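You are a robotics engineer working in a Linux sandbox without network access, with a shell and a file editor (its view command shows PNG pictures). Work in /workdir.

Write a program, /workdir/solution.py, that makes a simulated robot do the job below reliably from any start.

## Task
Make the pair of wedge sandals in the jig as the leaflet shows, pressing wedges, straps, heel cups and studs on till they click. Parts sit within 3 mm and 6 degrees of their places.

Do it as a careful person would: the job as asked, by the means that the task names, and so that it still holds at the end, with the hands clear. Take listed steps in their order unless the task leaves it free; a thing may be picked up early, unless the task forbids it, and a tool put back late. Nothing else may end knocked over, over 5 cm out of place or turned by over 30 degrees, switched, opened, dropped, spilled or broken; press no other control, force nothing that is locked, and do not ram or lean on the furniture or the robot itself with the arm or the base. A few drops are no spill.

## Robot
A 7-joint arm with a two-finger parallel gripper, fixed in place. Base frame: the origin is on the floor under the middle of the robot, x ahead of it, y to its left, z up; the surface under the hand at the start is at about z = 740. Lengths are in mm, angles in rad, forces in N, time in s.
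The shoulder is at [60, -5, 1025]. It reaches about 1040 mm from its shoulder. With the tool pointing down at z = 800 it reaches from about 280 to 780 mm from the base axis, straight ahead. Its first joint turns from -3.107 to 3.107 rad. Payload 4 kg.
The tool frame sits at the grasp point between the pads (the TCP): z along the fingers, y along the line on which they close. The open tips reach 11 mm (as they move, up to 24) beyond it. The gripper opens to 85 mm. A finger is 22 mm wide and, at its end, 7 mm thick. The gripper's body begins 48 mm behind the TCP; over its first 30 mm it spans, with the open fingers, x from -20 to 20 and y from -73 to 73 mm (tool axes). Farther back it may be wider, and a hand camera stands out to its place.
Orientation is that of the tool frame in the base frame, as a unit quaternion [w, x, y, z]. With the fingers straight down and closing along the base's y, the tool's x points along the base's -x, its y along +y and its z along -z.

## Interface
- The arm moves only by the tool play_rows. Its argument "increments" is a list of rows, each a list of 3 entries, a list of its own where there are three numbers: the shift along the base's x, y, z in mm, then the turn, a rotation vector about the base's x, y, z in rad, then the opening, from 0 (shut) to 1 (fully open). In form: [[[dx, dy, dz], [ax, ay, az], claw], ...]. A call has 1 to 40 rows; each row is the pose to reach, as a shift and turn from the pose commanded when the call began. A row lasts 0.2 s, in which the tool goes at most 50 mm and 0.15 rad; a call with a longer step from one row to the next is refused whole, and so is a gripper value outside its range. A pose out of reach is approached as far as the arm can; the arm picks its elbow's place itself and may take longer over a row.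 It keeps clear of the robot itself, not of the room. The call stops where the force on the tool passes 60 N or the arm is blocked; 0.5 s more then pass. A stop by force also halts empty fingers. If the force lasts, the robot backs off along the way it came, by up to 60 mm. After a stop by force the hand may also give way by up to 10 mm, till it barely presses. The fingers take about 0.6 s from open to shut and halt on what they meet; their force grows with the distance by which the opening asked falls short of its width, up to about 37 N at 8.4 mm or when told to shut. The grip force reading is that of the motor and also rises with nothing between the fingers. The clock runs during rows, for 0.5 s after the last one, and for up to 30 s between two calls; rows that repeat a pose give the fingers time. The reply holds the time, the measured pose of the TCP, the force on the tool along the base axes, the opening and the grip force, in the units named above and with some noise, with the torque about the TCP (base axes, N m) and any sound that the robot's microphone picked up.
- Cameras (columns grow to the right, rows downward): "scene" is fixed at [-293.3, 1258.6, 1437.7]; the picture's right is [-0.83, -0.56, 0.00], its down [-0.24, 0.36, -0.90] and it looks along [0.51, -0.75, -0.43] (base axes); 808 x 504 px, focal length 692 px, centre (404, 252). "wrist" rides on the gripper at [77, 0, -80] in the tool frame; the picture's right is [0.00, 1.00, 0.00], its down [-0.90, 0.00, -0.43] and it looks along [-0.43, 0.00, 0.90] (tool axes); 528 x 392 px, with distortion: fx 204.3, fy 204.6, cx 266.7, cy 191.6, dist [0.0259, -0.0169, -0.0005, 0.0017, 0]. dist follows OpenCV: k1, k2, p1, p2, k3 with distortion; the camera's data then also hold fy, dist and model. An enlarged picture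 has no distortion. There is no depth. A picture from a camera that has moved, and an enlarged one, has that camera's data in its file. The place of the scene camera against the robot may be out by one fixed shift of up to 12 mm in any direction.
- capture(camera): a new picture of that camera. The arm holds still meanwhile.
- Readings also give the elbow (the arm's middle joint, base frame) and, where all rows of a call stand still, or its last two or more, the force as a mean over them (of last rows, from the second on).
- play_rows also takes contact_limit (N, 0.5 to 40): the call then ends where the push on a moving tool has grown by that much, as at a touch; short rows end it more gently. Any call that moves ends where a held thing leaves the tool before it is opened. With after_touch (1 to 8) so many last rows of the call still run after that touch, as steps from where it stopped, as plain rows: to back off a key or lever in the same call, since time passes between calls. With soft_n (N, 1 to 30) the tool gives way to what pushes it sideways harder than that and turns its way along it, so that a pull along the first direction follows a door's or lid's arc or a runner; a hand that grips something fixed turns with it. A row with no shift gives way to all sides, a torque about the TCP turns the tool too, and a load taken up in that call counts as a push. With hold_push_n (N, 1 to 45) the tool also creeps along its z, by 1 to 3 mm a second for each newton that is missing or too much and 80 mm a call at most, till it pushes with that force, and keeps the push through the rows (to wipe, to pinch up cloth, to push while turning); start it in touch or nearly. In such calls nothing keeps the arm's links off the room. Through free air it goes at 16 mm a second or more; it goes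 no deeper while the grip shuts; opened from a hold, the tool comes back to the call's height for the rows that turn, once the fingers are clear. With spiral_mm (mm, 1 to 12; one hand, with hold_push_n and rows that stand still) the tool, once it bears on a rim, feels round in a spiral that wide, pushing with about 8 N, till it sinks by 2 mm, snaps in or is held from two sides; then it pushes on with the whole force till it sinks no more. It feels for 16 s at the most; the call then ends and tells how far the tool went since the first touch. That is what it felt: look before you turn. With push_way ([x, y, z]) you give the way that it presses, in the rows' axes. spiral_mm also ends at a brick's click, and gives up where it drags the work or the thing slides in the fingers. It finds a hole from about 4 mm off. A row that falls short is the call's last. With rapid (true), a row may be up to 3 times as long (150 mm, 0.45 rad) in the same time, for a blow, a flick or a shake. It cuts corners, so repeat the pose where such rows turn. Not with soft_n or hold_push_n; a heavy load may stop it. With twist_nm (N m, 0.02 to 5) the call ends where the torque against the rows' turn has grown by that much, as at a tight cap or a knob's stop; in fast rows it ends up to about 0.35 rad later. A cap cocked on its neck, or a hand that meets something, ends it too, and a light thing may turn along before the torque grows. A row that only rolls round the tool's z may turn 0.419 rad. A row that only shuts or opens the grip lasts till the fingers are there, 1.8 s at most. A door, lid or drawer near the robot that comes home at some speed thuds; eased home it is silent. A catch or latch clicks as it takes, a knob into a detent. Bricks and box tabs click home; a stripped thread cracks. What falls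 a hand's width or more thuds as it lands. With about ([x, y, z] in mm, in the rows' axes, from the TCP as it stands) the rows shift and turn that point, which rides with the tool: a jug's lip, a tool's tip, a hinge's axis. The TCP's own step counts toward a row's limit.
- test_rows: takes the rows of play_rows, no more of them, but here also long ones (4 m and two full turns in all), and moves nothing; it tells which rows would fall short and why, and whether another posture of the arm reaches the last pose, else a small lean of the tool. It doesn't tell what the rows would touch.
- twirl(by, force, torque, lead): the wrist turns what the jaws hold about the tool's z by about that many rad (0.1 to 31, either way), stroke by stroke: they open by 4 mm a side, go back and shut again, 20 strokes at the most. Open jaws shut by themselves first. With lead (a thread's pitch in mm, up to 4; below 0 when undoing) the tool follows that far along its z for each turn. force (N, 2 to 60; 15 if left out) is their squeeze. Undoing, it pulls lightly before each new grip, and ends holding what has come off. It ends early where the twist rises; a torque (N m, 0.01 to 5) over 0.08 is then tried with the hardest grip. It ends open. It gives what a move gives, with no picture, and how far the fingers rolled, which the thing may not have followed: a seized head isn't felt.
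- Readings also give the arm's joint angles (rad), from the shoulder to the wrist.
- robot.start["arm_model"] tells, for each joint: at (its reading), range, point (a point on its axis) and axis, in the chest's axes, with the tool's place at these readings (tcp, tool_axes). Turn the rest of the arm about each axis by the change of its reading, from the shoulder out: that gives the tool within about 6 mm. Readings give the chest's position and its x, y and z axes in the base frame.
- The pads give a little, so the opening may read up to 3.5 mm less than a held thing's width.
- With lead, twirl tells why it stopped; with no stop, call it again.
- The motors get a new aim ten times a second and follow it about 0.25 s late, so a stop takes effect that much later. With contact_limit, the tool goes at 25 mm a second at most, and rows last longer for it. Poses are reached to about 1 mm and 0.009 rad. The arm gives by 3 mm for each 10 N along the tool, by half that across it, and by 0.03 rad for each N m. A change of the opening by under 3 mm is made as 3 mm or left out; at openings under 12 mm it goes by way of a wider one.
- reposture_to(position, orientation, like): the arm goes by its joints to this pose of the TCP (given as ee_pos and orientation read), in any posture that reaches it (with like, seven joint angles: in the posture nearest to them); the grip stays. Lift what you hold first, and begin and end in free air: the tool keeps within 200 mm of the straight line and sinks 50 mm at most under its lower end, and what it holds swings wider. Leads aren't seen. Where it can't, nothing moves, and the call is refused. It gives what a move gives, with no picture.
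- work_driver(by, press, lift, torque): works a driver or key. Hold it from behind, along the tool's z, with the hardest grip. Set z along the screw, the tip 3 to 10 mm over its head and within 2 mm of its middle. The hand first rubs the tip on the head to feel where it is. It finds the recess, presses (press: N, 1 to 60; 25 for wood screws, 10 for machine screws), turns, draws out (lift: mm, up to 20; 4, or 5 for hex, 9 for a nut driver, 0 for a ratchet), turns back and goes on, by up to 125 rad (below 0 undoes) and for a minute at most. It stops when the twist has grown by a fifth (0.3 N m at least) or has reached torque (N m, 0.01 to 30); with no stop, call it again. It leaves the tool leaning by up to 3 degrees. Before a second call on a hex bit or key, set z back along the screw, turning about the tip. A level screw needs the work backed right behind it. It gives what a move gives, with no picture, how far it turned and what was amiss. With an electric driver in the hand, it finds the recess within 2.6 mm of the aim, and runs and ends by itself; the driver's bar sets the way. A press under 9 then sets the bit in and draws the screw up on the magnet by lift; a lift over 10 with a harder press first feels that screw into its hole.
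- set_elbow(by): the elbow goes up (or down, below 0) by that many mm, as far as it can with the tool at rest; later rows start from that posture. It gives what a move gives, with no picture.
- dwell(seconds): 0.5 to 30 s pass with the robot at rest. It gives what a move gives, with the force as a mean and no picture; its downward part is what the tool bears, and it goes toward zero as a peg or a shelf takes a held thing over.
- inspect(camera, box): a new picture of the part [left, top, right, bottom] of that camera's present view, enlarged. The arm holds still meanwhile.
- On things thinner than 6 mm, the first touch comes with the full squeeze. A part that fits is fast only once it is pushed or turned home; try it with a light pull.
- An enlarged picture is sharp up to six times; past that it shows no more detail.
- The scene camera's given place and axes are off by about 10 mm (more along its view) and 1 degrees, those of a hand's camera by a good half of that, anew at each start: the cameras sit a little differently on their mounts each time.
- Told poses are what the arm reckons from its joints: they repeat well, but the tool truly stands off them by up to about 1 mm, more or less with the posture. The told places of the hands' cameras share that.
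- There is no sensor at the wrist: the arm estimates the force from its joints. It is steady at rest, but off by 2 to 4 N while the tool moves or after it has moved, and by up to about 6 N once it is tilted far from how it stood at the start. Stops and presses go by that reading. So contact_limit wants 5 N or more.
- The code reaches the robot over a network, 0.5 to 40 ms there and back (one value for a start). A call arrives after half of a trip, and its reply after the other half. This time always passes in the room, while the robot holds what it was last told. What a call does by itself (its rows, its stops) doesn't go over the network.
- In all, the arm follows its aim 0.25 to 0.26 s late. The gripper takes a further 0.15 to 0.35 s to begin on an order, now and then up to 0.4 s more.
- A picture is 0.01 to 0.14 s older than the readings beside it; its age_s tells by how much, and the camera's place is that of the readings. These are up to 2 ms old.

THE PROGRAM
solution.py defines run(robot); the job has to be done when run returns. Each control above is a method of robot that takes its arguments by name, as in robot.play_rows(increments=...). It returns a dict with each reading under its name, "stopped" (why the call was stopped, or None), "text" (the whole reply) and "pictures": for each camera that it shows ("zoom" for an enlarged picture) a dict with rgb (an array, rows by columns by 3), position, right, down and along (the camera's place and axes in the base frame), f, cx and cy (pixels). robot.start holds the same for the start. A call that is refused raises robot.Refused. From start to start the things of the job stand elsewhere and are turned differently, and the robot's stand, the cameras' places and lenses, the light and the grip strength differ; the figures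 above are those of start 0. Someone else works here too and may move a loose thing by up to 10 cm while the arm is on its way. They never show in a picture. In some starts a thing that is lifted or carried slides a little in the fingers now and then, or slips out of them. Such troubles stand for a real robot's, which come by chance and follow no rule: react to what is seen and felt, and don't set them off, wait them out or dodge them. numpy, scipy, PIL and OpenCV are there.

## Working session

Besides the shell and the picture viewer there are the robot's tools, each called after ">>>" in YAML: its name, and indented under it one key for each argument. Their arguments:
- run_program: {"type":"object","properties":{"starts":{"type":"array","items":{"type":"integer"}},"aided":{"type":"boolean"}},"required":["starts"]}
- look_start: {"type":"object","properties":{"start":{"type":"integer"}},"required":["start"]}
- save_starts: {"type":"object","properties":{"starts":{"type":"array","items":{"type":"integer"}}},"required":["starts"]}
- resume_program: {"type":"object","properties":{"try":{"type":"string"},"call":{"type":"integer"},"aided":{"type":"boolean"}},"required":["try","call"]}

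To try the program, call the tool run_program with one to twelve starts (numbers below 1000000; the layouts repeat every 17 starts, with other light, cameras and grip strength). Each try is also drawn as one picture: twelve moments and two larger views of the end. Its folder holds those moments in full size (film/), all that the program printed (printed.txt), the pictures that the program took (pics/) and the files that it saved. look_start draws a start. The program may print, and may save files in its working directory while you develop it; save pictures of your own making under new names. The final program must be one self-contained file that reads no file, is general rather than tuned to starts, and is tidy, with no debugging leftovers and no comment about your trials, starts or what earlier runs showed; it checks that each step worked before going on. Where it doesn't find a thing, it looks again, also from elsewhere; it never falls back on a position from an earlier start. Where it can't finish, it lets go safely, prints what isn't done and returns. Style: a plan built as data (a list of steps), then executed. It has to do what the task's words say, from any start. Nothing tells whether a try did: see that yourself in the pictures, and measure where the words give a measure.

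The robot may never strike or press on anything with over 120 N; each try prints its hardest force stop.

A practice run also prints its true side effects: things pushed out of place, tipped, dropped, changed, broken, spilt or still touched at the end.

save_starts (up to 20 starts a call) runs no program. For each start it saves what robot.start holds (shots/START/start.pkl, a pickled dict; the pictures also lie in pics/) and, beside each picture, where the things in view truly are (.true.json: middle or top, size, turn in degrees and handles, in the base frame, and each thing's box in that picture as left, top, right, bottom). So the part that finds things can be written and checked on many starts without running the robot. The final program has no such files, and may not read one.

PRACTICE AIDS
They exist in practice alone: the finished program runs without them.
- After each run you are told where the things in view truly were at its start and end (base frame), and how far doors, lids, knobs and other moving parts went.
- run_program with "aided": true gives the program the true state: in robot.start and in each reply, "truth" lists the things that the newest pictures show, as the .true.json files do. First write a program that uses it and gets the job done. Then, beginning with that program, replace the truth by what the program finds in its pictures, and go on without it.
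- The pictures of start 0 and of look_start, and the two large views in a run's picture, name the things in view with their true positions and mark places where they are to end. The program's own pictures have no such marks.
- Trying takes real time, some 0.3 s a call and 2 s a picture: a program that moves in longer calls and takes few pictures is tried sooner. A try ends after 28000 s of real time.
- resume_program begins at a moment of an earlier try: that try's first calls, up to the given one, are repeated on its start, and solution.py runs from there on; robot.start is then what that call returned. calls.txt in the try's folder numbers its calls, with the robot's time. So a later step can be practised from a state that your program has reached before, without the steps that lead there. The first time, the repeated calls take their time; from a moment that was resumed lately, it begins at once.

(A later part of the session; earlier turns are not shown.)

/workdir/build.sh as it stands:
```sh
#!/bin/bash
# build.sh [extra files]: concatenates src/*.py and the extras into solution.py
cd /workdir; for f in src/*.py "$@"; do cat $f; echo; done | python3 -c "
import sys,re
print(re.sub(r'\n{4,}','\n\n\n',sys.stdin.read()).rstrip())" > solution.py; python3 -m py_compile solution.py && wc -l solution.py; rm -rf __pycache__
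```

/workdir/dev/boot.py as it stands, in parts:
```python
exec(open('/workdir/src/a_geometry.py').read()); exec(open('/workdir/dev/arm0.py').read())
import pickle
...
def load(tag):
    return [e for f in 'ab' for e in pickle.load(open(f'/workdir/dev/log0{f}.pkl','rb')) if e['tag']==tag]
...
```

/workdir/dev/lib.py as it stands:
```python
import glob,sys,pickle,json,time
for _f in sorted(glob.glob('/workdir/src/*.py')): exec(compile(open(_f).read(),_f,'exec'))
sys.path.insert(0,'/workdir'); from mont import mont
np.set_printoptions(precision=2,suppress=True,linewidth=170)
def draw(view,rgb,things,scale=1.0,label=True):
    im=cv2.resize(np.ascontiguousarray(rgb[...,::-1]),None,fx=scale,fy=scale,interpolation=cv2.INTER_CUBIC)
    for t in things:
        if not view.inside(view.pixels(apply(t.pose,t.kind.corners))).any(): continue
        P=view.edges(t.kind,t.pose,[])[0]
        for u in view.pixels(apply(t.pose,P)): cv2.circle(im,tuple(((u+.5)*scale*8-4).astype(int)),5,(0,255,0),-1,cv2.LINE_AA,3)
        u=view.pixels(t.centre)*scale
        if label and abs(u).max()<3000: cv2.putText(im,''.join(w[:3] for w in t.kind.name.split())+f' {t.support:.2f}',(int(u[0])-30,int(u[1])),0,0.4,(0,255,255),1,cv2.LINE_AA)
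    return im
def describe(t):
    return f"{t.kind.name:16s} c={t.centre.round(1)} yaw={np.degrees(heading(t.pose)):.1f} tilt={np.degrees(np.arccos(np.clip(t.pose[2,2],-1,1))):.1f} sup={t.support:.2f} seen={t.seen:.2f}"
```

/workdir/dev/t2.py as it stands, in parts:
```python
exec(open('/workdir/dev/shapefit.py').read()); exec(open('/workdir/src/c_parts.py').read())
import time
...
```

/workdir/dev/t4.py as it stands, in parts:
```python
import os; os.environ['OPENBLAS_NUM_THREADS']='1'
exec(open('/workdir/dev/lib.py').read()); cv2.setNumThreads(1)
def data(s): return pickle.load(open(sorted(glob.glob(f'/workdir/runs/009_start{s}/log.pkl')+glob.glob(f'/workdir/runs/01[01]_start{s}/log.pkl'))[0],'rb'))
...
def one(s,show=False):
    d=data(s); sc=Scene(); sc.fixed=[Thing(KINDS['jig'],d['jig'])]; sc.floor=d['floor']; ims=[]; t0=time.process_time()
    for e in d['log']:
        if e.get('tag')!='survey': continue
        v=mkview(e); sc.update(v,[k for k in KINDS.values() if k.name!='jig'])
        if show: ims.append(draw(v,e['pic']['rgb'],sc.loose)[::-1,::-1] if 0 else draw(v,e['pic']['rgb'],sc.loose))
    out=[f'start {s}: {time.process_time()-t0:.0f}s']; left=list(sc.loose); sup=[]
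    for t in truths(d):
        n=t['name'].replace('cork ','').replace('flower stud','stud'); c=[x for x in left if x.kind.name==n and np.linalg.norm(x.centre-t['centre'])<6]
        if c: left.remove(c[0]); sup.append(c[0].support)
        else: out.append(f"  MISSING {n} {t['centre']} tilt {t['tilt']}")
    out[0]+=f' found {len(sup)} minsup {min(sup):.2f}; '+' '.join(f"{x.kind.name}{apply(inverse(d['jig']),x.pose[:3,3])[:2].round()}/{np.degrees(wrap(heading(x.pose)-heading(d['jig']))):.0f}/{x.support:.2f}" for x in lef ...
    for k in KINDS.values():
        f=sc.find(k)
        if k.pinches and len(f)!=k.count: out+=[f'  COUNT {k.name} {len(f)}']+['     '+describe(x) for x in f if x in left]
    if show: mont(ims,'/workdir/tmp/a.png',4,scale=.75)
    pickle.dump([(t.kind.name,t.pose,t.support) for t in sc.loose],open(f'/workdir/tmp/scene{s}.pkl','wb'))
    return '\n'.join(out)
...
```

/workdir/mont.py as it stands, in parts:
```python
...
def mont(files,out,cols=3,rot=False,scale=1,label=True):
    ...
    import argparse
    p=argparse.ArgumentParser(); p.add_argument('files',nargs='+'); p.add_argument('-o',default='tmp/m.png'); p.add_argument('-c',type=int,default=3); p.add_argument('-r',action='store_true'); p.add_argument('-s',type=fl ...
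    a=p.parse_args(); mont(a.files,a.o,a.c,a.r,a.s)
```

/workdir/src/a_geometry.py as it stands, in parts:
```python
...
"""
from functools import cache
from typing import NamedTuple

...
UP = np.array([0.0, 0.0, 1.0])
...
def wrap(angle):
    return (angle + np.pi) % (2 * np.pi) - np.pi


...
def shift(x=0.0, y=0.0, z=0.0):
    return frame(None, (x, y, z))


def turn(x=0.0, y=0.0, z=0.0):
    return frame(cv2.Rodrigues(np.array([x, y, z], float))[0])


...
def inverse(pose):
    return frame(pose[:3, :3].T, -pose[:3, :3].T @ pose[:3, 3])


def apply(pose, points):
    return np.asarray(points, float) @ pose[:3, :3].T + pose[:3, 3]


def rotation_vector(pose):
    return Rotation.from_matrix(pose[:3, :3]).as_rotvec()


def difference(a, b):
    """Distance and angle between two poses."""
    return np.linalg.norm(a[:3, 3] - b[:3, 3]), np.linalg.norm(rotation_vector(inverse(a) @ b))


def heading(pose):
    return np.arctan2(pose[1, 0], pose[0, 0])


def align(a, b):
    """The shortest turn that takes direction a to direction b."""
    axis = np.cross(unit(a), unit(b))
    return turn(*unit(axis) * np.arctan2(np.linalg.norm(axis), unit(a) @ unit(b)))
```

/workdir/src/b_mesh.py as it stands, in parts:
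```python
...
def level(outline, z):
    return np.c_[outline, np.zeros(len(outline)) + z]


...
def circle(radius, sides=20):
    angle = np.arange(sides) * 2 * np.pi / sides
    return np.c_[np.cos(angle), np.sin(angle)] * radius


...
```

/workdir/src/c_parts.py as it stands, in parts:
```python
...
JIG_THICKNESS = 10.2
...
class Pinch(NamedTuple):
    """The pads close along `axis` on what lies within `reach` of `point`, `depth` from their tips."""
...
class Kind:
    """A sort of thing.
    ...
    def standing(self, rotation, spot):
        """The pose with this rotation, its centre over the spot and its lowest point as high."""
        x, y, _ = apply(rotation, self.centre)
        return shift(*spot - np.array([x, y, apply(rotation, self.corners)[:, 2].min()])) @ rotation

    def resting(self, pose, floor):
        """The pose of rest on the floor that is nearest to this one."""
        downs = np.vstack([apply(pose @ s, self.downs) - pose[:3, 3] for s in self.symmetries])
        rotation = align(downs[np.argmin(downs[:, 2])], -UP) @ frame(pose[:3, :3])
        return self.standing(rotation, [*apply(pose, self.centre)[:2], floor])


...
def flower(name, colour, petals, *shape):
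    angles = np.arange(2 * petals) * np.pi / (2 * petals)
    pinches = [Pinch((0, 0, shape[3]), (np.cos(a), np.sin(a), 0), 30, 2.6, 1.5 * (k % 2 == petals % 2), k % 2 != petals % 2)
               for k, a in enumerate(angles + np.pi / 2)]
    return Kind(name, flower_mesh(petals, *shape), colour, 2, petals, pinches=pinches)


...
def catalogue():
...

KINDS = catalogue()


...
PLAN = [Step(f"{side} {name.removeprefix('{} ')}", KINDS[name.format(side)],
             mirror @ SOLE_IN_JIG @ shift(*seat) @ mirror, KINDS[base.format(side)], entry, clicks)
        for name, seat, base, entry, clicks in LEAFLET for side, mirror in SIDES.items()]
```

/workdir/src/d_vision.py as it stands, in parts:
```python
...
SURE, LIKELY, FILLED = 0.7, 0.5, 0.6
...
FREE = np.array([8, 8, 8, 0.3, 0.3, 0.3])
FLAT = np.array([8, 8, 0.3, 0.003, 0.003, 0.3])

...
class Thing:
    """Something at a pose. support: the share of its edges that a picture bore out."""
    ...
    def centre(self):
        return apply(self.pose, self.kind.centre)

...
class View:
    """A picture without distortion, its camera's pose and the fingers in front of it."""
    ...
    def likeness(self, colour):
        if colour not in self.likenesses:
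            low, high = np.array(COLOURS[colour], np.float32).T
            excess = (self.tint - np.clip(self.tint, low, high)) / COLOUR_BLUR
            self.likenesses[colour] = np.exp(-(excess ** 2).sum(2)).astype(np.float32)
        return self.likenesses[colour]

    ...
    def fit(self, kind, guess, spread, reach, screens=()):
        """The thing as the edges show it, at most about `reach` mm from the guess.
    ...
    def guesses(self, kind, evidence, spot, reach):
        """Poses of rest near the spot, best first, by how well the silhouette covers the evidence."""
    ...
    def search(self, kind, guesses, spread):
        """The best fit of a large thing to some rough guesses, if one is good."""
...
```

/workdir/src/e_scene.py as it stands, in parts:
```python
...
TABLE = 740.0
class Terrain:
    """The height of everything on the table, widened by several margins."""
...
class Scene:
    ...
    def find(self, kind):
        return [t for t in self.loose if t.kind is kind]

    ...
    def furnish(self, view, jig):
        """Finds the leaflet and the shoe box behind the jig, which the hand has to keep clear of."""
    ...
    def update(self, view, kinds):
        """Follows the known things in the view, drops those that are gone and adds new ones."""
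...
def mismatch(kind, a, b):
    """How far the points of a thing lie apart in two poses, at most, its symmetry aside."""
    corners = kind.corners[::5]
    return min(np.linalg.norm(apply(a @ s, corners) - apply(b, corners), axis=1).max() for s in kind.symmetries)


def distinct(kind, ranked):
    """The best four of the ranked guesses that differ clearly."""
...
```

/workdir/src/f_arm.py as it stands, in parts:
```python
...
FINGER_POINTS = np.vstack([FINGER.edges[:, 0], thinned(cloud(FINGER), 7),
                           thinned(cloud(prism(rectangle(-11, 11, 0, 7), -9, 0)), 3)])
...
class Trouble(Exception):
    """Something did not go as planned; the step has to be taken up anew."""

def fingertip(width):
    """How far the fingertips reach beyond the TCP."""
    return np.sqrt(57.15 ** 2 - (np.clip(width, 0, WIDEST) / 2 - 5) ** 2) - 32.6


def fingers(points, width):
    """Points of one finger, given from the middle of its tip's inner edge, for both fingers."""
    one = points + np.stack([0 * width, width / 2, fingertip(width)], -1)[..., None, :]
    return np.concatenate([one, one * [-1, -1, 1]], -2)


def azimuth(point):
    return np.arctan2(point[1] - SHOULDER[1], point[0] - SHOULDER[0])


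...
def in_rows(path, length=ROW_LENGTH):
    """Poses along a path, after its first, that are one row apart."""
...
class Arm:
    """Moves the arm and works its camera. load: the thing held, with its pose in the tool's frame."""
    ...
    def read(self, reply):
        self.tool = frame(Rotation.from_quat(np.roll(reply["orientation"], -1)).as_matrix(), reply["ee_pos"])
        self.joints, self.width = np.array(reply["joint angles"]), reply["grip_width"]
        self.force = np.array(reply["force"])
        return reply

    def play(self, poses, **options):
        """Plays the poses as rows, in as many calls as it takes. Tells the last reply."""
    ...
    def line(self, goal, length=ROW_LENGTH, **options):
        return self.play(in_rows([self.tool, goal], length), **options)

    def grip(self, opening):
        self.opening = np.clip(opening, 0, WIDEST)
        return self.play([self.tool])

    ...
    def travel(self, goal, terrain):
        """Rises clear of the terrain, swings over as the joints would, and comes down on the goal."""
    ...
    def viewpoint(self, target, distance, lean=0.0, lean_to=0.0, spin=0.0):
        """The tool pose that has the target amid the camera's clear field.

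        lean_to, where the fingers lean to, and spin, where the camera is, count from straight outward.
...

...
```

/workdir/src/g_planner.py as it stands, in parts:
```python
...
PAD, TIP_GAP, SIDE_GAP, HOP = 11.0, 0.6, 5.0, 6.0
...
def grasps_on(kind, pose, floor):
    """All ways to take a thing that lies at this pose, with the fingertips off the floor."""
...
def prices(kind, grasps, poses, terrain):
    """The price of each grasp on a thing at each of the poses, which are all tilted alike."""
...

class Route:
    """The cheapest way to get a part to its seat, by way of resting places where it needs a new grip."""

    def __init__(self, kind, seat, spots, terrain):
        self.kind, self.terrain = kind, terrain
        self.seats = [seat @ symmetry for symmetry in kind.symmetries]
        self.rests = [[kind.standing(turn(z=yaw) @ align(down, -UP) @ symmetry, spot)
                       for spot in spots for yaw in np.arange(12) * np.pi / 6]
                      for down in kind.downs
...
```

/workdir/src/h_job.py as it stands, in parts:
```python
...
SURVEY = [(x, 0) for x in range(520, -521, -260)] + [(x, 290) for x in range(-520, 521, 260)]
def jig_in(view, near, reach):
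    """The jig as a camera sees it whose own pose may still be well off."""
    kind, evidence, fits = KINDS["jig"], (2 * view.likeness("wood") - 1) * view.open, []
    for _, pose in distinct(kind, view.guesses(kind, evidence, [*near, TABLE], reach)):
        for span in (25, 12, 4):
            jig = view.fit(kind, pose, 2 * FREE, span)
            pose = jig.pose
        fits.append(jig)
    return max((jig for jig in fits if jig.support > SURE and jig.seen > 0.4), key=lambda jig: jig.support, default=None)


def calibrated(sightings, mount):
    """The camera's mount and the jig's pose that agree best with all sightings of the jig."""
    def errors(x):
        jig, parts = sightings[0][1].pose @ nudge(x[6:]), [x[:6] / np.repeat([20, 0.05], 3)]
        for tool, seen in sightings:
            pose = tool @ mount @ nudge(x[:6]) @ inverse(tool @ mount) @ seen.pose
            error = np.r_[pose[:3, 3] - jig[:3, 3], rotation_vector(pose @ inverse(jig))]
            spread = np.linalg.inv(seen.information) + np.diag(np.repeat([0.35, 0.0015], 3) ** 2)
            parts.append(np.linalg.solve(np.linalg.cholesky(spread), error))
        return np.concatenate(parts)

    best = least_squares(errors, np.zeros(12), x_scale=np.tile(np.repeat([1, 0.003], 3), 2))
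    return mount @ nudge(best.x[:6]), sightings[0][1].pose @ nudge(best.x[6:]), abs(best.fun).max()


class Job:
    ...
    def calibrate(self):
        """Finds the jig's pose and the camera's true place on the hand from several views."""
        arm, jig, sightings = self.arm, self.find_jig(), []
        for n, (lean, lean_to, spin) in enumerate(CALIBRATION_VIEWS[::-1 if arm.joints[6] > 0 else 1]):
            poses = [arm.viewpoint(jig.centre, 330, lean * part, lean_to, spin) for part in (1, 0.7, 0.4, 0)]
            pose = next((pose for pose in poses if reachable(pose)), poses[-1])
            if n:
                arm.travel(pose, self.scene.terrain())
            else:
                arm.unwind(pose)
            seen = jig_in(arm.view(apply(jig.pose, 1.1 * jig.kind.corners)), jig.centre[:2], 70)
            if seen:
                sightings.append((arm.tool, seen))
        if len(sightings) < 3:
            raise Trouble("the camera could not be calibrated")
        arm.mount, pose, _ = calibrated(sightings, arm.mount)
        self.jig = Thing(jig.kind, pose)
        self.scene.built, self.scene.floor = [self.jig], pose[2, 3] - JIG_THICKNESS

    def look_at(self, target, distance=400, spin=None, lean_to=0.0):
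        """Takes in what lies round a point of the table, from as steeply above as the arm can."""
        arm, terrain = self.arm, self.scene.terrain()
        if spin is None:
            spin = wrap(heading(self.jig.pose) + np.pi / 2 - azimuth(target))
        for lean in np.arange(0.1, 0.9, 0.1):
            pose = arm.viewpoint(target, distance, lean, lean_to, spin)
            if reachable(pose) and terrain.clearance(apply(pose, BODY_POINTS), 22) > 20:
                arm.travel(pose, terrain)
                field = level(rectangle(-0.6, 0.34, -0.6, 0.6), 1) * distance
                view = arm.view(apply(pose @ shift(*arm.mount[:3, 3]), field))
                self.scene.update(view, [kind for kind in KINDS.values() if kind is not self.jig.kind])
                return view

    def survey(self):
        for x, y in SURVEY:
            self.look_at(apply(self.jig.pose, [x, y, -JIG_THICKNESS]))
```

```bash
cd /workdir; python3 - <<'E'
p='/workdir/src/c_parts.py'; s=open(p).read()
a=s.index("    angles = np.arange(2 * petals)"); b=s.index("    return Kind(name, flower_mesh")
s=s[:a]+'''    pinches = [Pinch((0, 0, shape[3]), (*axis, 0), 30, 2.6, 1.5 * (petals % 2 == k % 2 == 0))
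               for k, axis in enumerate(circle(1, 2 * petals)[:petals, ::-1])]
'''+s[b:]
s=s.replace("KINDS = catalogue()","KINDS = catalogue()\nLOOSE_KINDS = [kind for kind in KINDS.values() if kind.pinches or \"rack\" in kind.name]")
open(p,'w').write(s)

p='/workdir/src/g_planner.py'; s=open(p).read()
s=s[:s.index("class Route:")]+'''class Move(NamedTuple):
    """One carry of a part: to its seat, or to a resting place for a new grip. price: of the whole way."""
    price: float
    grasp: Grasp = None
    goal: np.ndarray = None
    seats: bool = False


class Route:
    """The cheapest ways to get a sort of part to a seat."""

    def __init__(self, kind, seat, spots, terrain):
        self.kind, self.terrain, self.known = kind, terrain, {}
        self.seats = [seat @ symmetry for symmetry in kind.symmetries]
        self.rests = [[kind.standing(turn(z=yaw) @ align(down, -UP) @ symmetry, spot)
                       for spot in spots for yaw in np.arange(12) * np.pi / 6]
                      for down in kind.downs if spots
                      for symmetry in (kind.symmetries if abs(down[2]) < 0.5 else [np.eye(4)])]

    def onward(self, grasps, hops, slack=0.0):
        """The price from each grasp on: for each of the like seats, then for each resting pose."""
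        def placing(poses):
            return prices(self.kind, grasps, shift(z=slack) @ poses, self.terrain)

        lean = np.arccos([np.clip(-grasp.pose[2, 2], -1, 1) for grasp in grasps])
        allowed = np.array([grasp.to_seat for grasp in grasps]) & (lean < self.kind.seat_lean + slack / 20)
        return np.vstack([np.where(allowed, placing(self.seats) + 12 * lean ** 2, np.inf)]
                         + [placing(rests) + HOP + self.remaining(n, hops - 1)[:, None]
                            for n, rests in enumerate(self.rests) if hops])

    def taking(self, poses, terrain):
        """The grasps that can take the part from any of these poses, and their prices at each."""
        grasps = grasps_on(self.kind, poses[0], terrain.floor)
        if not grasps:
            return [], None
        price = prices(self.kind, grasps, poses, terrain) + [grasp.price for grasp in grasps]
        useful = np.isfinite(price).any(0)
        return [grasp for grasp, use in zip(grasps, useful) if use], price[:, useful]

    def remaining(self, n, hops):
        """The price of the way on from each resting pose of one sort."""
        if (n, hops) not in self.known:
            grasps, price = self.taking(self.rests[n], self.terrain)
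            self.known[n, hops] = ((price + self.onward(grasps, hops).min(0)).min(1) if grasps
                                   else np.full(len(self.rests[n]), np.inf))
        return self.known[n, hops]

    def cheapest(self, grasps, price, tool=None, slack=0.0):
        best = Move(np.inf)
        for hops in range(3):
            if grasps and best.price - price.min() > hops * HOP:
                total = price + self.onward(grasps, hops, slack)
                goals = sum(self.rests, self.seats)[:len(total)]
                if tool is not None:
                    total += [[apart(tool, goal @ grasps[0].pose)] for goal in goals]
                goal, n = np.unravel_index(np.argmin(total), total.shape)
                if total[goal, n] < best.price:
                    best = Move(total[goal, n], grasps[n], goals[goal], goal < len(self.seats))
        return best

    def from_pose(self, pose, terrain, tool):
        grasps, price = self.taking([pose], terrain)
        return self.cheapest(grasps, price + [apart(tool, pose @ g.pose) for g in grasps]) if grasps else Move(np.inf)

    def from_hand(self, grasp, tool):
        return self.cheapest([grasp], np.zeros(1), tool, 2.0)


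def apart(a, b):
    """A price for the way between two poses, that keeps a plan from wavering."""
    distance, angle = difference(a, b)
    return min(distance / 150, 1) + min(2 * angle, 1) + 0.1 * angle
'''
open(p,'w').write(s)
p='/workdir/src/a_geometry.py'; s=open(p).read()
s=s.replace("from functools import cache\n","")
open(p,'w').write(s)

p='/workdir/src/f_arm.py'; s=open(p).read()
s=s.replace('''    def grip(self, opening):''','''    def settle(self, goal, within=0.3):
        """Goes to a pose nearby, and again for what it fell short."""
        for _ in range(4):
            distance, angle = difference(self.tool, goal)
            if distance + 40 * angle < within:
                break
            reply = self.play(in_rows([self.tool, goal], 20) + [goal])
            if reply["stopped"]:
                raise Trouble(reply["stopped"])

    def lower(self, goal, limit=6.0, creep=3.0):
        """Goes straight to the goal, slowly for the last mm. Tells whether something was touched."""
        way = goal[2, 3] - self.tool[2, 3]
        near = [shift(z=creep) @ goal] if way < -creep - 1 else []
        rows = (in_rows([self.tool] + near, 5) if near else []) + in_rows((near or [self.tool]) + [goal], 1.2)
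        return bool(self.play(rows, contact_limit=limit)["stopped"])

    def grip(self, opening):''')
open(p,'w').write(s)

p='/workdir/src/h_job.py'; s=open(p).read()
s=s.replace('''    kind, evidence, fits = KINDS["jig"], (2 * view.likeness("wood") - 1) * view.open, []
'''+s[s.index("    for _, pose in distinct(kind, view.guesses(kind, evidence, [*near"):s.index("def calibrated")],'''    kind, evidence = KINDS["jig"], (2 * view.likeness("wood") - 1) * view.open
    jig = view.search(kind, view.guesses(kind, evidence, [*near, TABLE], reach), FREE)
    return jig if jig and jig.support > SURE else None


''')
s=s.replace("[x[:6] / np.repeat([20, 0.05], 3)]\n","[x[:6] / np.repeat([20, 0.05], 3)]\n        parts.append(jig[:2, 2] / 0.0005)\n")
s=s.replace("self.scene.built","self.scene.fixed").replace("[kind for kind in KINDS.values() if kind is not self.jig.kind]","LOOSE_KINDS")
s=s[:s.index("    def survey(self):")]+'''    def survey(self):
        arm, target = self.arm, apply(self.jig.pose, [100, 400, 0])
        ahead = wrap(heading(self.jig.pose) + np.pi / 2 - azimuth(target))
        arm.travel(arm.viewpoint(target, 620, 0.7, ahead, ahead), self.scene.terrain())
        self.scene.furnish(arm.view(), self.jig.pose)
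        for x, y in SURVEY:
            self.look_at(apply(self.jig.pose, [x, y, -JIG_THICKNESS]))

    def glance(self, centre, radius):
        """Takes in what lies round a point, from where the hand is."""
        around = centre + level(circle(radius, 12), 0)
        self.scene.update(self.arm.view(np.vstack([around, around + 20 * UP])), LOOSE_KINDS)

    def route(self, step):
        terrain = Terrain([t for t in self.scene.loose + self.scene.fixed], self.scene.floor)
        return Route(step.kind, self.jig.pose @ step.seat, self.scene.spots(self.jig.pose, step.kind, terrain), terrain)

    def approach(self, route):
        """Goes over the part that is best to take, till a look from there bears the plan out."""
        arm, scene, looked = self.arm, self.scene, None
        for _ in range(6):
            options = [(route.from_pose(t.pose, scene.terrain(t), arm.tool), t) for t in scene.find(route.kind)]
            if not options:
                raise Missing(f"no {route.kind.name} is to be seen")
            move, thing = min(options, key=lambda option: option[0].price - 4 * option[1].support)
            if not move.grasp:
                raise Trouble(f"the {route.kind.name} can't be taken")
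            hover = shift(z=40 + thing.kind.radius / 2) @ thing.pose @ move.grasp.pose
            arm.opening = move.grasp.opening
            distance, angle = difference(hover, arm.tool)
            if looked is not None and distance < 15 and angle < 0.3:
                return thing, move.grasp
            arm.travel(hover, scene.terrain())
            self.glance(thing.centre, thing.kind.radius + 35)
            looked = thing
        raise Trouble(f"the {route.kind.name} does not keep its place")

    def pick(self, thing, grasp):
        arm, goal = self.arm, thing.pose @ grasp.pose
        arm.play(in_rows([arm.tool, shift(z=arm.tool[2, 3] - goal[2, 3]) @ goal]))
        gap = apply(goal, fingers(FINGER_POINTS, grasp.width))[:, 2].min() - self.scene.floor
        if gap < 2.5:
            drop = apply(goal, fingers(FINGER_POINTS, grasp.opening))[:, 2].min() - self.scene.floor
            touched = arm.lower(shift(z=-drop - 3.5) @ goal, creep=7)
            off = arm.tool[2, 3] - goal[2, 3] + drop
            blocked = off > 2.5
            goal = shift(z=off * touched) @ goal
        else:
            blocked = arm.lower(goal)
        if blocked:
            arm.line(shift(z=50) @ arm.tool)
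            raise Trouble("the fingers met something")
        arm.settle(goal, 0.5)
        arm.grip(0)
        if not -4.5 < arm.width - grasp.width < 3:
            arm.grip(grasp.opening)
            arm.line(shift(z=50) @ arm.tool)
            raise Trouble("the grip missed")
        self.scene.loose.remove(thing)
        arm.load = Thing(thing.kind, inverse(arm.tool) @ thing.pose)
        arm.line(shift(z=25) @ arm.tool, 10)

    def check_load(self, points=()):
        """Measures how the part sits in the fingers. Gives the picture, which also holds the points."""
        arm, kind = self.arm, self.arm.load.kind
        pose = arm.tool @ arm.load.pose
        corners = apply(pose, kind.centre + (kind.corners - kind.centre) * (1 + 8 / kind.radius))
        view = arm.view(np.vstack([corners, *points]))
        held = view.fit(kind, view.fit(kind, pose, FREE, 4).pose, FREE, 1.5)
        if held.support < LIKELY:
            raise Trouble(f"the {kind.name} is not seen in the hand")
        arm.load = Thing(kind, inverse(arm.tool) @ held.pose, held.support)
        return view

    def carry(self, step, route, grasp):
        """Takes the part over its seat, or over a resting place if the grip does not do for that."""
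        arm, checked = self.arm, False
        for _ in range(5):
            move = route.from_hand(grasp._replace(pose=inverse(arm.load.pose)), arm.tool)
            if not move.grasp:
                raise Trouble("there is nowhere to put the part")
            hover = shift(z=step.entry * move.seats + 18) @ move.goal @ move.grasp.pose
            distance, angle = difference(hover, arm.tool)
            if checked and distance < 15 and angle < 0.3:
                return move
            arm.travel(hover, self.scene.terrain())
            checked = self.check_load()
        raise Trouble("the part does not keep its place in the hand")

    def release(self, grasp):
        arm = self.arm
        thing, arm.load = Thing(arm.load.kind, arm.tool @ arm.load.pose), None
        arm.grip(grasp.opening)
        top = apply(thing.pose, thing.kind.corners)[:, 2].max()
        arm.line(shift(z=max(top - arm.tool[2, 3], 0) + 45) @ arm.tool, 15)
        return thing

    def rest(self, move):
        """Sets the part down on the table."""
        arm, goal = self.arm, move.goal @ move.grasp.pose
        arm.settle(shift(z=12) @ goal, 2)
        arm.lower(shift(z=-3) @ goal, creep=6)
        thing = self.release(move.grasp)
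        thing.pose = thing.kind.resting(thing.pose, self.scene.floor)
        self.scene.loose.append(thing)

    def base_of(self, step):
        seat = (self.jig.pose @ step.seat)[:3, 3]
        return min((t for t in self.scene.fixed if t.kind is step.base), key=lambda t: np.linalg.norm(t.centre - seat))

    def correction(self, view, step, part):
        """How the seat lies in this picture, as against where it was thought to be."""
        base = self.base_of(step)
        screens = self.scene.screens(view, base.kind, base.pose, base) + [part.triangles]
        seen = view.fit(base.kind, base.pose, LEVEL, 2.5, screens)
        return seen.pose @ inverse(base.pose) if seen.support > LIKELY else np.eye(4)

    def aim(self, step, seat):
        """Lines the part up just over its seat. Tells the tool's pose that would have it seated."""
        arm, goal = self.arm, seat @ inverse(self.arm.load.pose)
        for _ in range(4):
            arm.settle(shift(z=step.entry + 6) @ goal)
            view = self.check_load([apply(seat, step.kind.corners * [1.3, 1.3, 1] - 10 * UP)])
            held = Thing(step.kind, arm.tool @ arm.load.pose)
            before, goal = goal, self.correction(view, step, held) @ seat @ inverse(arm.load.pose)
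            distance, angle = difference(before, goal)
            if distance < 1.5 and angle < 0.03:
                break
        arm.settle(shift(z=step.entry + 3) @ goal)
        return goal

    def insert(self, step, move):
        arm = self.arm
        goal = self.aim(step, move.goal)
        arm.lower(shift(z=-2) @ goal, creep=step.entry + 5)
        if arm.tool[2, 3] - goal[2, 3] > 4:
            arm.play([arm.tool] * 2, hold_push_n=10, spiral_mm=2)
        if step.clicks:
            for force in (20, 32, 45):
                reply = arm.play([arm.tool] * 10, hold_push_n=force)
                if "click" in reply["text"]:
                    break
        thing = self.release(move.grasp)
        self.verify(step, move.goal)

    def verify(self, step, seat):
        view = self.arm.view(apply(seat, step.kind.centre + (step.kind.corners - step.kind.centre) * 1.4))
        screens = self.scene.screens(view, step.kind, seat)
        part = view.fit(step.kind, view.fit(step.kind, seat, FREE, 4, screens).pose, FREE, 1.5, screens)
        self.last = inverse(self.correction(view, step, part) @ seat) @ part.pose, part.support
        self.scene.fixed.append(Thing(step.kind, seat))

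    def do(self, step):
        route = self.route(step)
        for _ in range(5):
            thing, grasp = self.approach(route)
            self.pick(thing, grasp)
            move = self.carry(step, route, grasp)
            if move.seats:
                return self.insert(step, move)
            self.rest(move)
        raise Trouble("no grip was found that seats the part")
'''
open(p,'w').write(s)
p='/workdir/src/f_arm.py'; s=open(p).read()
s=s.replace('''def fingertip(width):''','''class Missing(Trouble):
    """A part is not where it was last seen."""


def fingertip(width):''')
open(p,'w').write(s)
p='/workdir/src/d_vision.py'; s=open(p).read()
s=s.replace("FLAT = np","LEVEL = np.array([3, 3, 2, 0.004, 0.004, 0.03])\nFLAT = np")
open(p,'w').write(s)
E
cat > dev/debug.py <<'E'

# ---- DEBUG
import pickle, time as _time, traceback, os
np.set_printoptions(precision=2, suppress=True, linewidth=200)
LOG = []
_trace = open('trace.txt', 'w', buffering=1)
def trace(*a):
    print(*a, file=_trace)
def describe(t):
    return f"{t.kind.name:16s} c={t.centre.round(1)} yaw={np.degrees(heading(t.pose)):.1f} tilt={np.degrees(np.arccos(np.clip(t.pose[2,2],-1,1))):.1f} sup={t.support:.2f} seen={t.seen:.2f}"
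def dpose(p):
    return f"{p[:3,3].round(2)} {np.degrees(rotation_vector(p)).round(2)}"
SKIP = ('stopped','text','time','ee_pos','orientation','force','moment','grip_width','grip_force','joint angles','elbow','chest position','chest axes','pictures','truth')
class Spy:
    def __init__(s, robot):
        s.robot, s.start, s.Refused, s.n, s.t = robot, robot.start, robot.Refused, 0, 0.
    def __getattr__(s, name):
        def call(**kw):
            r = getattr(s.robot, name)(**kw); s.n += 1; s.last = r; s.t = r.get('time', s.t)
            if name != 'inspect':
                extra = {k: v for k, v in r.items() if k not in SKIP and 'allow' not in k}
                opts = {k: v for k, v in kw.items() if k not in ('increments','position','orientation','like')}
                inc = kw.get('increments'); d = f" d={np.round(inc[-1][0],1)}" if inc else ''
                trace(f"   #{s.n} {s.t:.1f}s {name[:4]}[{len(inc or [])}]{d} {opts or ''} p={r['ee_pos']} F={r['force']} w={r['grip_width']} {'q='+str(np.round(r['joint angles'],1)) if len(inc or [0]*9)>7 and not opts else ''} {r['stopped'] or ''} {extra or ''}")
            return r
        return call
_view = Arm.view
def view_logged(self, points=None):
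    v = _view(self, points); r = self.robot.last
    e = dict(n=self.robot.n, pic=r['pictures']['zoom'], tool=self.tool, mount=self.mount, width=self.width, fingers=v.fingers.astype(np.float32), blue=v.blue, q=self.joints, fits=[])
    LOG.append(e); v.entry = e; trace(f"   #{self.robot.n} view {len(LOG)-1} f={v.f:.0f}")
    return v
Arm.view = view_logged
_cal = calibrated
def calibrated(sightings, mount):
    m, j, e = _cal(sightings, mount); d = inverse(mount) @ m
    trace('CAL', [round(float(s.support), 2) for _, s in sightings], d[:3, 3], rotation_vector(d) * 1e3, 'jig', j[:3, 3], rotation_vector(j) * 57.3, 'worst', round(e, 1))
    return m, j, e
def _wrap(cls, name, before=None, after=None):
    f = getattr(cls, name, None)
    if f is None: return
    def g(self, *a, **k):
        memo = before(self, *a, **k) if before else None
        r = f(self, *a, **k)
        if after: after(self, r, memo, *a, **k)
        return r
    setattr(cls, name, g)
def _upd(self, r, old, view, *a, **k):
    view.entry['fits'] += [(t.kind.name, t.pose, t.support) for t in self.loose]
    for t in self.loose:
        if t not in old: trace('      + ' + describe(t))
        elif mismatch(t.kind, old[t], t.pose) > 3: trace(f'      ~ {mismatch(t.kind, old[t], t.pose):.1f} ' + describe(t))
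    for t in old:
        if t not in self.loose: trace('      - ' + describe(t))
_wrap(Scene, 'update', lambda self, *a, **k: {t: t.pose for t in self.loose}, _upd)
def _load(self, view, old, *a, **k):
    l = self.arm.load; view.entry['fits'].append((l.kind.name, self.arm.tool @ l.pose, l.support))
    trace(f'      load sup={l.support:.2f} moved {(l.pose[:3,3]-old[:3,3]).round(2)} {np.degrees(rotation_vector(l.pose @ inverse(old))).round(1)}')
_wrap(Job, 'check_load', lambda self, *a, **k: self.arm.load.pose, _load)
def _corr(self, r, memo, view, step, part):
    b = self.base_of(step); seat = self.jig.pose @ step.seat; view.entry['fits'].append((b.kind.name, r @ b.pose, 0))
    trace('      base', dpose(inverse(seat) @ r @ seat))
_wrap(Job, 'correction', None, _corr)
_wrap(Job, 'pick', lambda self, t, g: trace(f'  PICK {describe(t)} w={g.width:.1f} lean={np.degrees(np.arccos(-(t.pose@g.pose)[2,2].clip(-1,1))):.0f} goal={(t.pose@g.pose)[:3,3]}'))
_wrap(Job, 'rest', lambda self, m: trace(f'  REST {dpose(m.goal)} price={m.price:.1f} goal={(m.goal@m.grasp.pose)[:3,3]}'))
_wrap(Job, 'aim', None, lambda self, r, memo, *a: trace(f'  AIMED goal={r[:3,3]} off {(self.arm.tool[:3,3]-r[:3,3]).round(2)} {np.degrees(rotation_vector(self.arm.tool@inverse(r))).round(2)}'))
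_wrap(Job, 'verify', None, lambda self, r, memo, *a: trace(f'  VERIFY {dpose(self.last[0])} sup={self.last[1]:.2f}'))
def snapshot(job, tag):
    a = job.arm
    pickle.dump(dict(n=a.robot.n, mount=a.mount, blue=a.blue, lens=a.lens, opening=a.opening, floor=job.scene.floor,
        loose=[(t.kind.name, t.pose, t.support, t.seen) for t in job.scene.loose], fixed=[(t.kind.name, t.pose) for t in job.scene.fixed]), open(f'state_{tag}.pkl', 'wb'))
def restore(robot, path):
    d = pickle.load(open(path, 'rb'))
    start = dict(robot.start); start['pictures'] = {'wrist': d['lens']}
    spy = Spy(robot); spy.start = start; spy.n = d['n']
    job = Job(spy); a = job.arm; a.mount, a.blue, a.opening = d['mount'], d['blue'], d['opening']
    job.scene.floor = d['floor']; job.scene.loose = [Thing(KINDS[n], *r) for n, *r in d['loose']]; job.scene.fixed = [Thing(KINDS[n], p) for n, p in d['fixed']]
    job.jig = job.scene.fixed[0]
    return job
def _do(self, step):
    i = [s.title for s in PLAN].index(step.title); snapshot(self, i)
    trace(f'STEP {i} {step.title} call={self.arm.robot.n} t={self.arm.robot.t:.0f} cpu={_time.process_time():.0f}')
_wrap(Job, 'do', _do)
def dump():
    pickle.dump(LOG, open('log.pkl', 'wb'))
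E
cat > dev/run_steps.py <<'E'
def run(robot):
    try:
        if RESUME: job = restore(robot, f'/workdir/runs/{RESUME}/state_{FIRST}.pkl')
        else:
            job = Job(Spy(robot)); job.calibrate(); job.survey()
        for step in PLAN[FIRST:LAST]: job.do(step)
        snapshot(job, LAST); trace('END call', job.arm.robot.n)
    except Exception:
        trace(traceback.format_exc()); print(traceback.format_exc()[-300:])
    finally:
        dump()
E
cat > steps.sh <<'E'
#!/bin/bash
# steps.sh FIRST LAST [RUN_DIR]: debug build that does PLAN[FIRST:LAST], resumed from RUN_DIR's state
cd /workdir; echo "FIRST, LAST, RESUME = $1, $2, '$3'" > tmp/cfg.py; ./build.sh dev/debug.py tmp/cfg.py dev/run_steps.py
[ -n "$3" ] && python3 -c "import pickle;print('call',pickle.load(open('runs/$3/state_$1.pkl','rb'))['n'])"
true
E
chmod +x steps.sh; ./steps.sh 0 7
```

```text
1565 solution.py
```

>>> run_program:
  starts: [0]

```text
start 0: the program ran to its end; ended at 90 s after 42 calls; force stops 0; side effects: none; picture: runs/013_start0/film.png
truly, at the start (base frame, mm): left outsole middle [442.0, 235.0, 752.0], turned -87.0 degrees; left midsole middle [435.0, 347.0, 744.0], turned -90.0 degrees; large flower middle [543.0, 509.0, 743.0], turned 34.0 degrees; small flower middle [720.0, 226.0, 743.0], turned -126.0 degrees; right outsole middle [436.0, -130.0, 752.0], turned 104.0 degrees; right midsole middle [450.0, -259.0, 744.0], turned -90.0 degrees; large flower middle [713.0, -3.0, 743.0], turned -88.0 degrees; small flower middle [708.0, 84.0, 743.0], turned 117.0 degrees; left cork wedge middle [404.0, 539.0, 758.0], turned -3.0 degrees; left toe strap middle [735.0, 395.0, 751.0], turned 86.0 degrees; narrow strap middle [833.0, 304.0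, 749.0], turned 48.0 degrees; instep strap middle [643.0, 205.0, 754.0], turned 47.0 degrees; heel cup middle [612.0, 141.0, 761.0], turned -38.0 degrees; flower stud middle [691.0, 305.0, 746.0], turned -173.0 degrees; right cork wedge middle [457.0, -438.0, 758.0], turned -151.0 degrees; right toe strap middle [629.0, -414.0, 755.0], turned 78.0 degrees
truly, at the end (base frame, mm): left outsole middle [442.0, 235.0, 752.0], turned -88.0 degrees; left midsole middle [435.0, 347.0, 744.0], turned -90.0 degrees; large flower middle [543.0, 509.0, 743.0], turned 34.0 degrees; small flower middle [720.0, 226.0, 743.0], turned -126.0 degrees; right outsole middle [436.0, -130.0, 752.0], turned 104.0 degrees; right midsole middle [450.0, -259.0, 744.0], turned -90.0 degrees; large flower middle [713.0, -3.0, 743.0], turned -88.0 degrees; small flower middle [708.0, 84.0, 743.0], turned 117.0 degrees; left cork wedge middle [404.0, 539.0, 758.0], turned -3.0 degrees; left toe strap middle [735.0, 395.0, 751.0], turned 86.0 degrees; narrow strap middle [833.0, 304.0, 749.0], turned 48.0 degrees; instep strap middle [643.0, 205.0, 754.0], turned 47.0 degrees; heel cup middle [612.0, 141.0, 761.0], turned -38.0 degrees; flower stud middle [691.0, 305.0, 746.0], turned -173.0 degrees; right cork wedge middle [457.0, -438.0, 758.0], turned -151.0 degrees; right toe strap middle [629.0, -414.0, 755.0], turned 78.0 degrees
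 g
    r = f(self, *a, **k)
  File "solution.py", line 1460, in do
    self.pick(thing, grasp)
    ~~~~~~~~~^^^^^^^^^^^^^^
  File "solution.py", line 1510, in g
    r = f(self, *a, **k)
  File "solution.py", line 1361, in pick
    raise Trouble("the grip missed")
<run_path>.Trouble: the grip missed
```

```bash
cd /workdir; grep -v "^      +\|^      -" runs/013_start0/trace.txt | sed -n '/STEP 0/,$p' | cut -c1-230 | head -30; grep -c "  + " runs/013_start0/trace.txt; python3 - <<'E'
import pickle
d=pickle.load(open('/workdir/runs/013_start0/state_0.pkl','rb')); print(d['floor'],sorted((n,round(float(s),2)) for n,p,s,_ in d['loose']),[n for n,_ in d['fixed']])
E
```

```text
STEP 0 left outsole call=31 t=69 cpu=23
   #32 74.6s play[19] d=[-234.1  651.4 -183.9]  p=[421.2, 239.9, 860.0] F=[0.5, -2.3, 0.4] w=64.4 q=[ 0.9  0.5  0.5  1.8 -0.3  0.8 -0.2]  
   #33 view 16 f=271
  PICK left outsole     c=[441.7 235.5 752.1] yaw=-87.1 tilt=0.0 sup=0.94 seen=0.95 w=54.1 lean=0 goal=[421.45 239.6  760.92]
   #34 76.3s play[1] d=[ 0.2 -0.3  0. ]  p=[421.6, 239.9, 859.8] F=[0.2, -0.6, -0.7] w=64.0   
   #35 81.1s play[21] d=[  -0.2   -0.3 -100. ] {'contact_limit': 6.0} p=[421.4, 239.8, 759.9] F=[1.0, -0.8, -1.1] w=64.0   
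   #36 82.8s play[5] d=[ 0.   0.  -5.8] {'contact_limit': 6.0} p=[421.8, 240.2, 757.8] F=[0.6, 0.2, -1.4] w=64.4  stopped in row 5: the force on the tool changed by as much as was asked; the commanded pose now lies on the row's li
   #37 83.7s play[2] d=[-0.4 -0.6  3.4]  p=[421.2, 238.2, 761.2] F=[-0.1, 1.5, -1.1] w=64.4   
   #38 84.7s play[2] d=[0.2 1.4 0. ]  p=[421.5, 240.4, 761.3] F=[0.5, 0.7, -0.6] w=64.0   
   #39 85.6s play[2] d=[-0.1 -0.8 -0.1]  p=[421.6, 239.7, 761.2] F=[0.5, 0.8, -1.7] w=64.4   
   #40 87.4s play[1] d=[0. 0. 0.]  p=[421.8, 239.5, 763.5] F=[-0.9, -0.6, 4.6] w=30.4   {'mean force': [-0.2, 0.25, 2.32]}
   #41 89.2s play[1] d=[0. 0. 0.]  p=[421.5, 239.4, 763.6] F=[0.5, 0.1, -1.8] w=64.4   {'mean force': [0.55, 0.14, -1.57]}
   #42 90.1s play[2] d=[ 0.  0. 50.]  p=[421.3, 239.0, 811.2] F=[0.7, -1.1, -2.9] w=64.4   
Traceback (most recent call last):
  File "solution.py", line 1560, in run
    for step in PLAN[FIRST:LAST]: job.do(step)
                                  ~~~~~~^^^^^^
  File "solution.py", line 1510, in g
    r = f(self, *a, **k)
  File "solution.py", line 1460, in do
    self.pick(thing, grasp)
    ~~~~~~~~~^^^^^^^^^^^^^^
  File "solution.py", line 1510, in g
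    r = f(self, *a, **k)
  File "solution.py", line 1361, in pick
    raise Trouble("the grip missed")
<run_path>.Trouble: the grip missed

28
739.7498298082259 [('heel cup', 0.83), ('heel cup', 0.9), ('instep strap', 0.82), ('instep strap', 0.83), ('large flower', 0.62), ('large flower', 0.69), ('left midsole', 0.78), ('left outsole', 0.95), ('left rack', 0.75), ('left toe strap', 0.76), ('left wedge', 0.77), ('narrow strap', 0.85), ('narrow strap', 0.9), ('narrow strap', 0.91), ('right midsole', 0.9), ('right outsole', 0.92), ('right rack', 0.79), ('right toe strap', 0.74), ('right wedge', 0.76), ('small flower', 0.68), ('small flower', 0.69), ('stud', 0.89), ('stud', 0.91)] ['jig', 'leaflet', 'box']
```

```bash
cd /workdir; ls runs/013_start0 runs/013_start0/film runs/013_start0/pics | head -60; tail -12 runs/013_start0/calls.txt | cut -c1-250; grep "#36" runs/013_start0/trace.txt
```

```text
runs/013_start0:
calls.txt
film
film.png
log.pkl
pics
printed.txt
solution.py
state_0.pkl
trace.txt

runs/013_start0/film:
00_0s.png
01_15s.png
02_22s.png
03_30s.png
04_39s.png
05_48s.png
06_61s.png
07_69s.png
08_75s.png
09_81s.png
10_87s.png
11_90s.png

runs/013_start0/pics:
000_scene.json
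000_scene.png
000_wrist.json
000_wrist.png
001_zoom.json
001_zoom.png
004_zoom.json
004_zoom.png
006_zoom.json
006_zoom.png
009_zoom.json
009_zoom.png
011_zoom.json
011_zoom.png
014_zoom.json
014_zoom.png
016_zoom.json
016_zoom.png
019_zoom.json
019_zoom.png
021_zoom.json
021_zoom.png
024_zoom.json
024_zoom.png
026_zoom.json
026_zoom.png
029_zoom.json
029_zoom.png
031_zoom.json
031_zoom.png
034_zoom.json
034_zoom.png
036_zoom.json
036_zoom.png
31 69.1 s inspect
32 74.6 s play_rows
33 74.7 s inspect
34 76.3 s play_rows
35 81.1 s play_rows
36 82.8 s play_rows
37 83.7 s play_rows
38 84.7 s play_rows
39 85.6 s play_rows
40 87.4 s play_rows
41 89.2 s play_rows
42 90.1 s play_rows
   #36 82.8s play[5] d=[ 0.   0.  -5.8] {'contact_limit': 6.0} p=[421.8, 240.2, 757.8] F=[0.6, 0.2, -1.4] w=64.4  stopped in row 5: the force on the tool changed by as much as was asked; the commanded pose now lies on the row's line, as far along as the tool got {'stopped in row 5': "the force on the tool changed by as much as was asked; the commanded pose now lies on the row's line, as far along as the tool got"}
```

View /workdir/runs/013_start0/film.png

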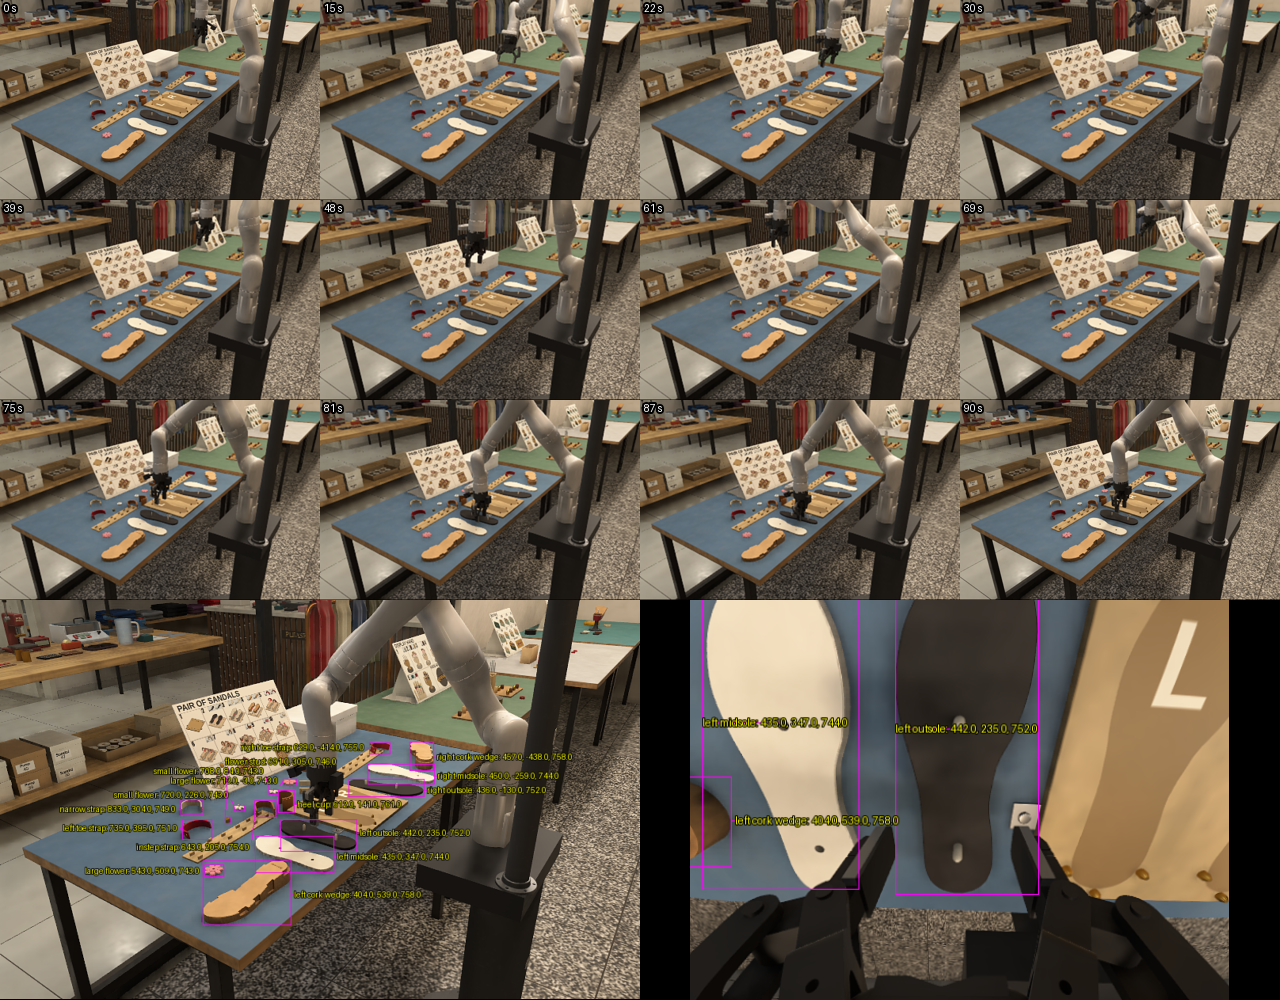

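```bash
cd /workdir; cat > dev/x1.py <<'E'
def run(robot):
    job = restore(robot, '/workdir/runs/013_start0/state_0.pkl'); a = job.arm; a.opening = 64
    try:
        box = lambda: apply(a.tool, [[0,-50,0],[0,50,0],[0,0,60],[40,0,20]])
        for w in (56, 52, 49, 45, 40, 0):
            r = a.grip(w); trace('grip', r['grip_force']); a.view(box())
        a.line(shift(z=25) @ a.tool, 10); a.view(box()); a.view()
        trace(r['text'])
    finally: dump()
E
./build.sh dev/debug.py dev/x1.py
cat > dev/show.py <<'E'
# show.py RUN i j k ... : logged views with their fits
exec(open('/workdir/dev/lib.py').read())
import argparse; p=argparse.ArgumentParser(); p.add_argument('run'); p.add_argument('i',nargs='*',type=int); p.add_argument('-c',type=int,default=3); p.add_argument('-s',type=float,default=1); p.add_argument('-n',action='store_true'); a=p.parse_args()
L=pickle.load(open(glob.glob(f'/workdir/runs/{a.run}*/log.pkl')[0],'rb')); ims=[]
for i in a.i or range(len(L)):
    e=L[i]; v=View(e['pic'],e['tool']@e['mount'],e['fingers'].astype(float),e['blue'])
    im=draw(v,e['pic']['rgb'],[] if a.n else [Thing(KINDS[n],p,s) for n,p,s in e['fits']],a.s); cv2.putText(im,str(i),(3,14),0,.5,(0,255,255)); ims.append(im)
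mont(ims,'/workdir/tmp/a.png',a.c)
E
```

```text
1561 solution.py
```

>>> resume_program:
  try: "013_start0"
  call: 39

```text
start 0: the program ran to its end; ended at 96 s after 15 calls; force stops 0; side effects: sandal outsole l is still touched; picture: runs/014_start0/film.png
truly, at the start (base frame, mm): left outsole middle [442.0, 235.0, 752.0], turned -87.0 degrees; left midsole middle [435.0, 347.0, 744.0], turned -90.0 degrees; large flower middle [543.0, 509.0, 743.0], turned 34.0 degrees; small flower middle [720.0, 226.0, 743.0], turned -126.0 degrees; right outsole middle [436.0, -130.0, 752.0], turned 104.0 degrees; right midsole middle [450.0, -259.0, 744.0], turned -90.0 degrees; large flower middle [713.0, -3.0, 743.0], turned -88.0 degrees; small flower middle [708.0, 84.0, 743.0], turned 117.0 degrees; left cork wedge middle [404.0, 539.0, 758.0], turned -3.0 degrees; left toe strap middle [735.0, 395.0, 751.0], turned 86.0 degrees; narrow strap middle [833.0, 304.0, 749.0], turned 48.0 degrees; instep strap middle [643.0, 205.0, 754.0], turned 47.0 degrees; heel cup middle [612.0, 141.0, 761.0], turned -38.0 degrees; flower stud middle [691.0, 305.0, 746.0], turned -173.0 degrees; right cork wedge middle [457.0, -438.0, 758.0], turned -151.0 degrees; right toe strap middle [629.0, -414.0, 755.0], turned 78.0 degrees
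truly, at the end (base frame, mm): left outsole middle [442.0, 236.0, 775.0], turned -87.0 degrees; left midsole middle [435.0, 347.0, 744.0], turned -90.0 degrees; large flower middle [543.0, 509.0, 743.0], turned 34.0 degrees; small flower middle [720.0, 226.0, 743.0], turned -126.0 degrees; right outsole middle [436.0, -130.0, 752.0], turned 104.0 degrees; right midsole middle [450.0, -259.0, 744.0], turned -90.0 degrees; large flower middle [713.0, -3.0, 743.0], turned -88.0 degrees; small flower middle [708.0, 84.0, 743.0], turned 117.0 degrees; left cork wedge middle [404.0, 539.0, 758.0], turned -3.0 degrees; left toe strap middle [735.0, 395.0, 751.0], turned 86.0 degrees; narrow strap middle [833.0, 304.0, 749.0], turned 48.0 degrees; instep strap middle [643.0, 205.0, 754.0], turned 47.0 degrees; heel cup middle [612.0, 141.0, 761.0], turned -38.0 degrees; flower stud middle [691.0, 305.0, 746.0], turned -173.0 degrees; right cork wedge middle [457.0, -438.0, 758.0], turned -151.0 degrees; right toe strap middle [629.0, -414.0, 755.0], turned 78.0 degrees
```

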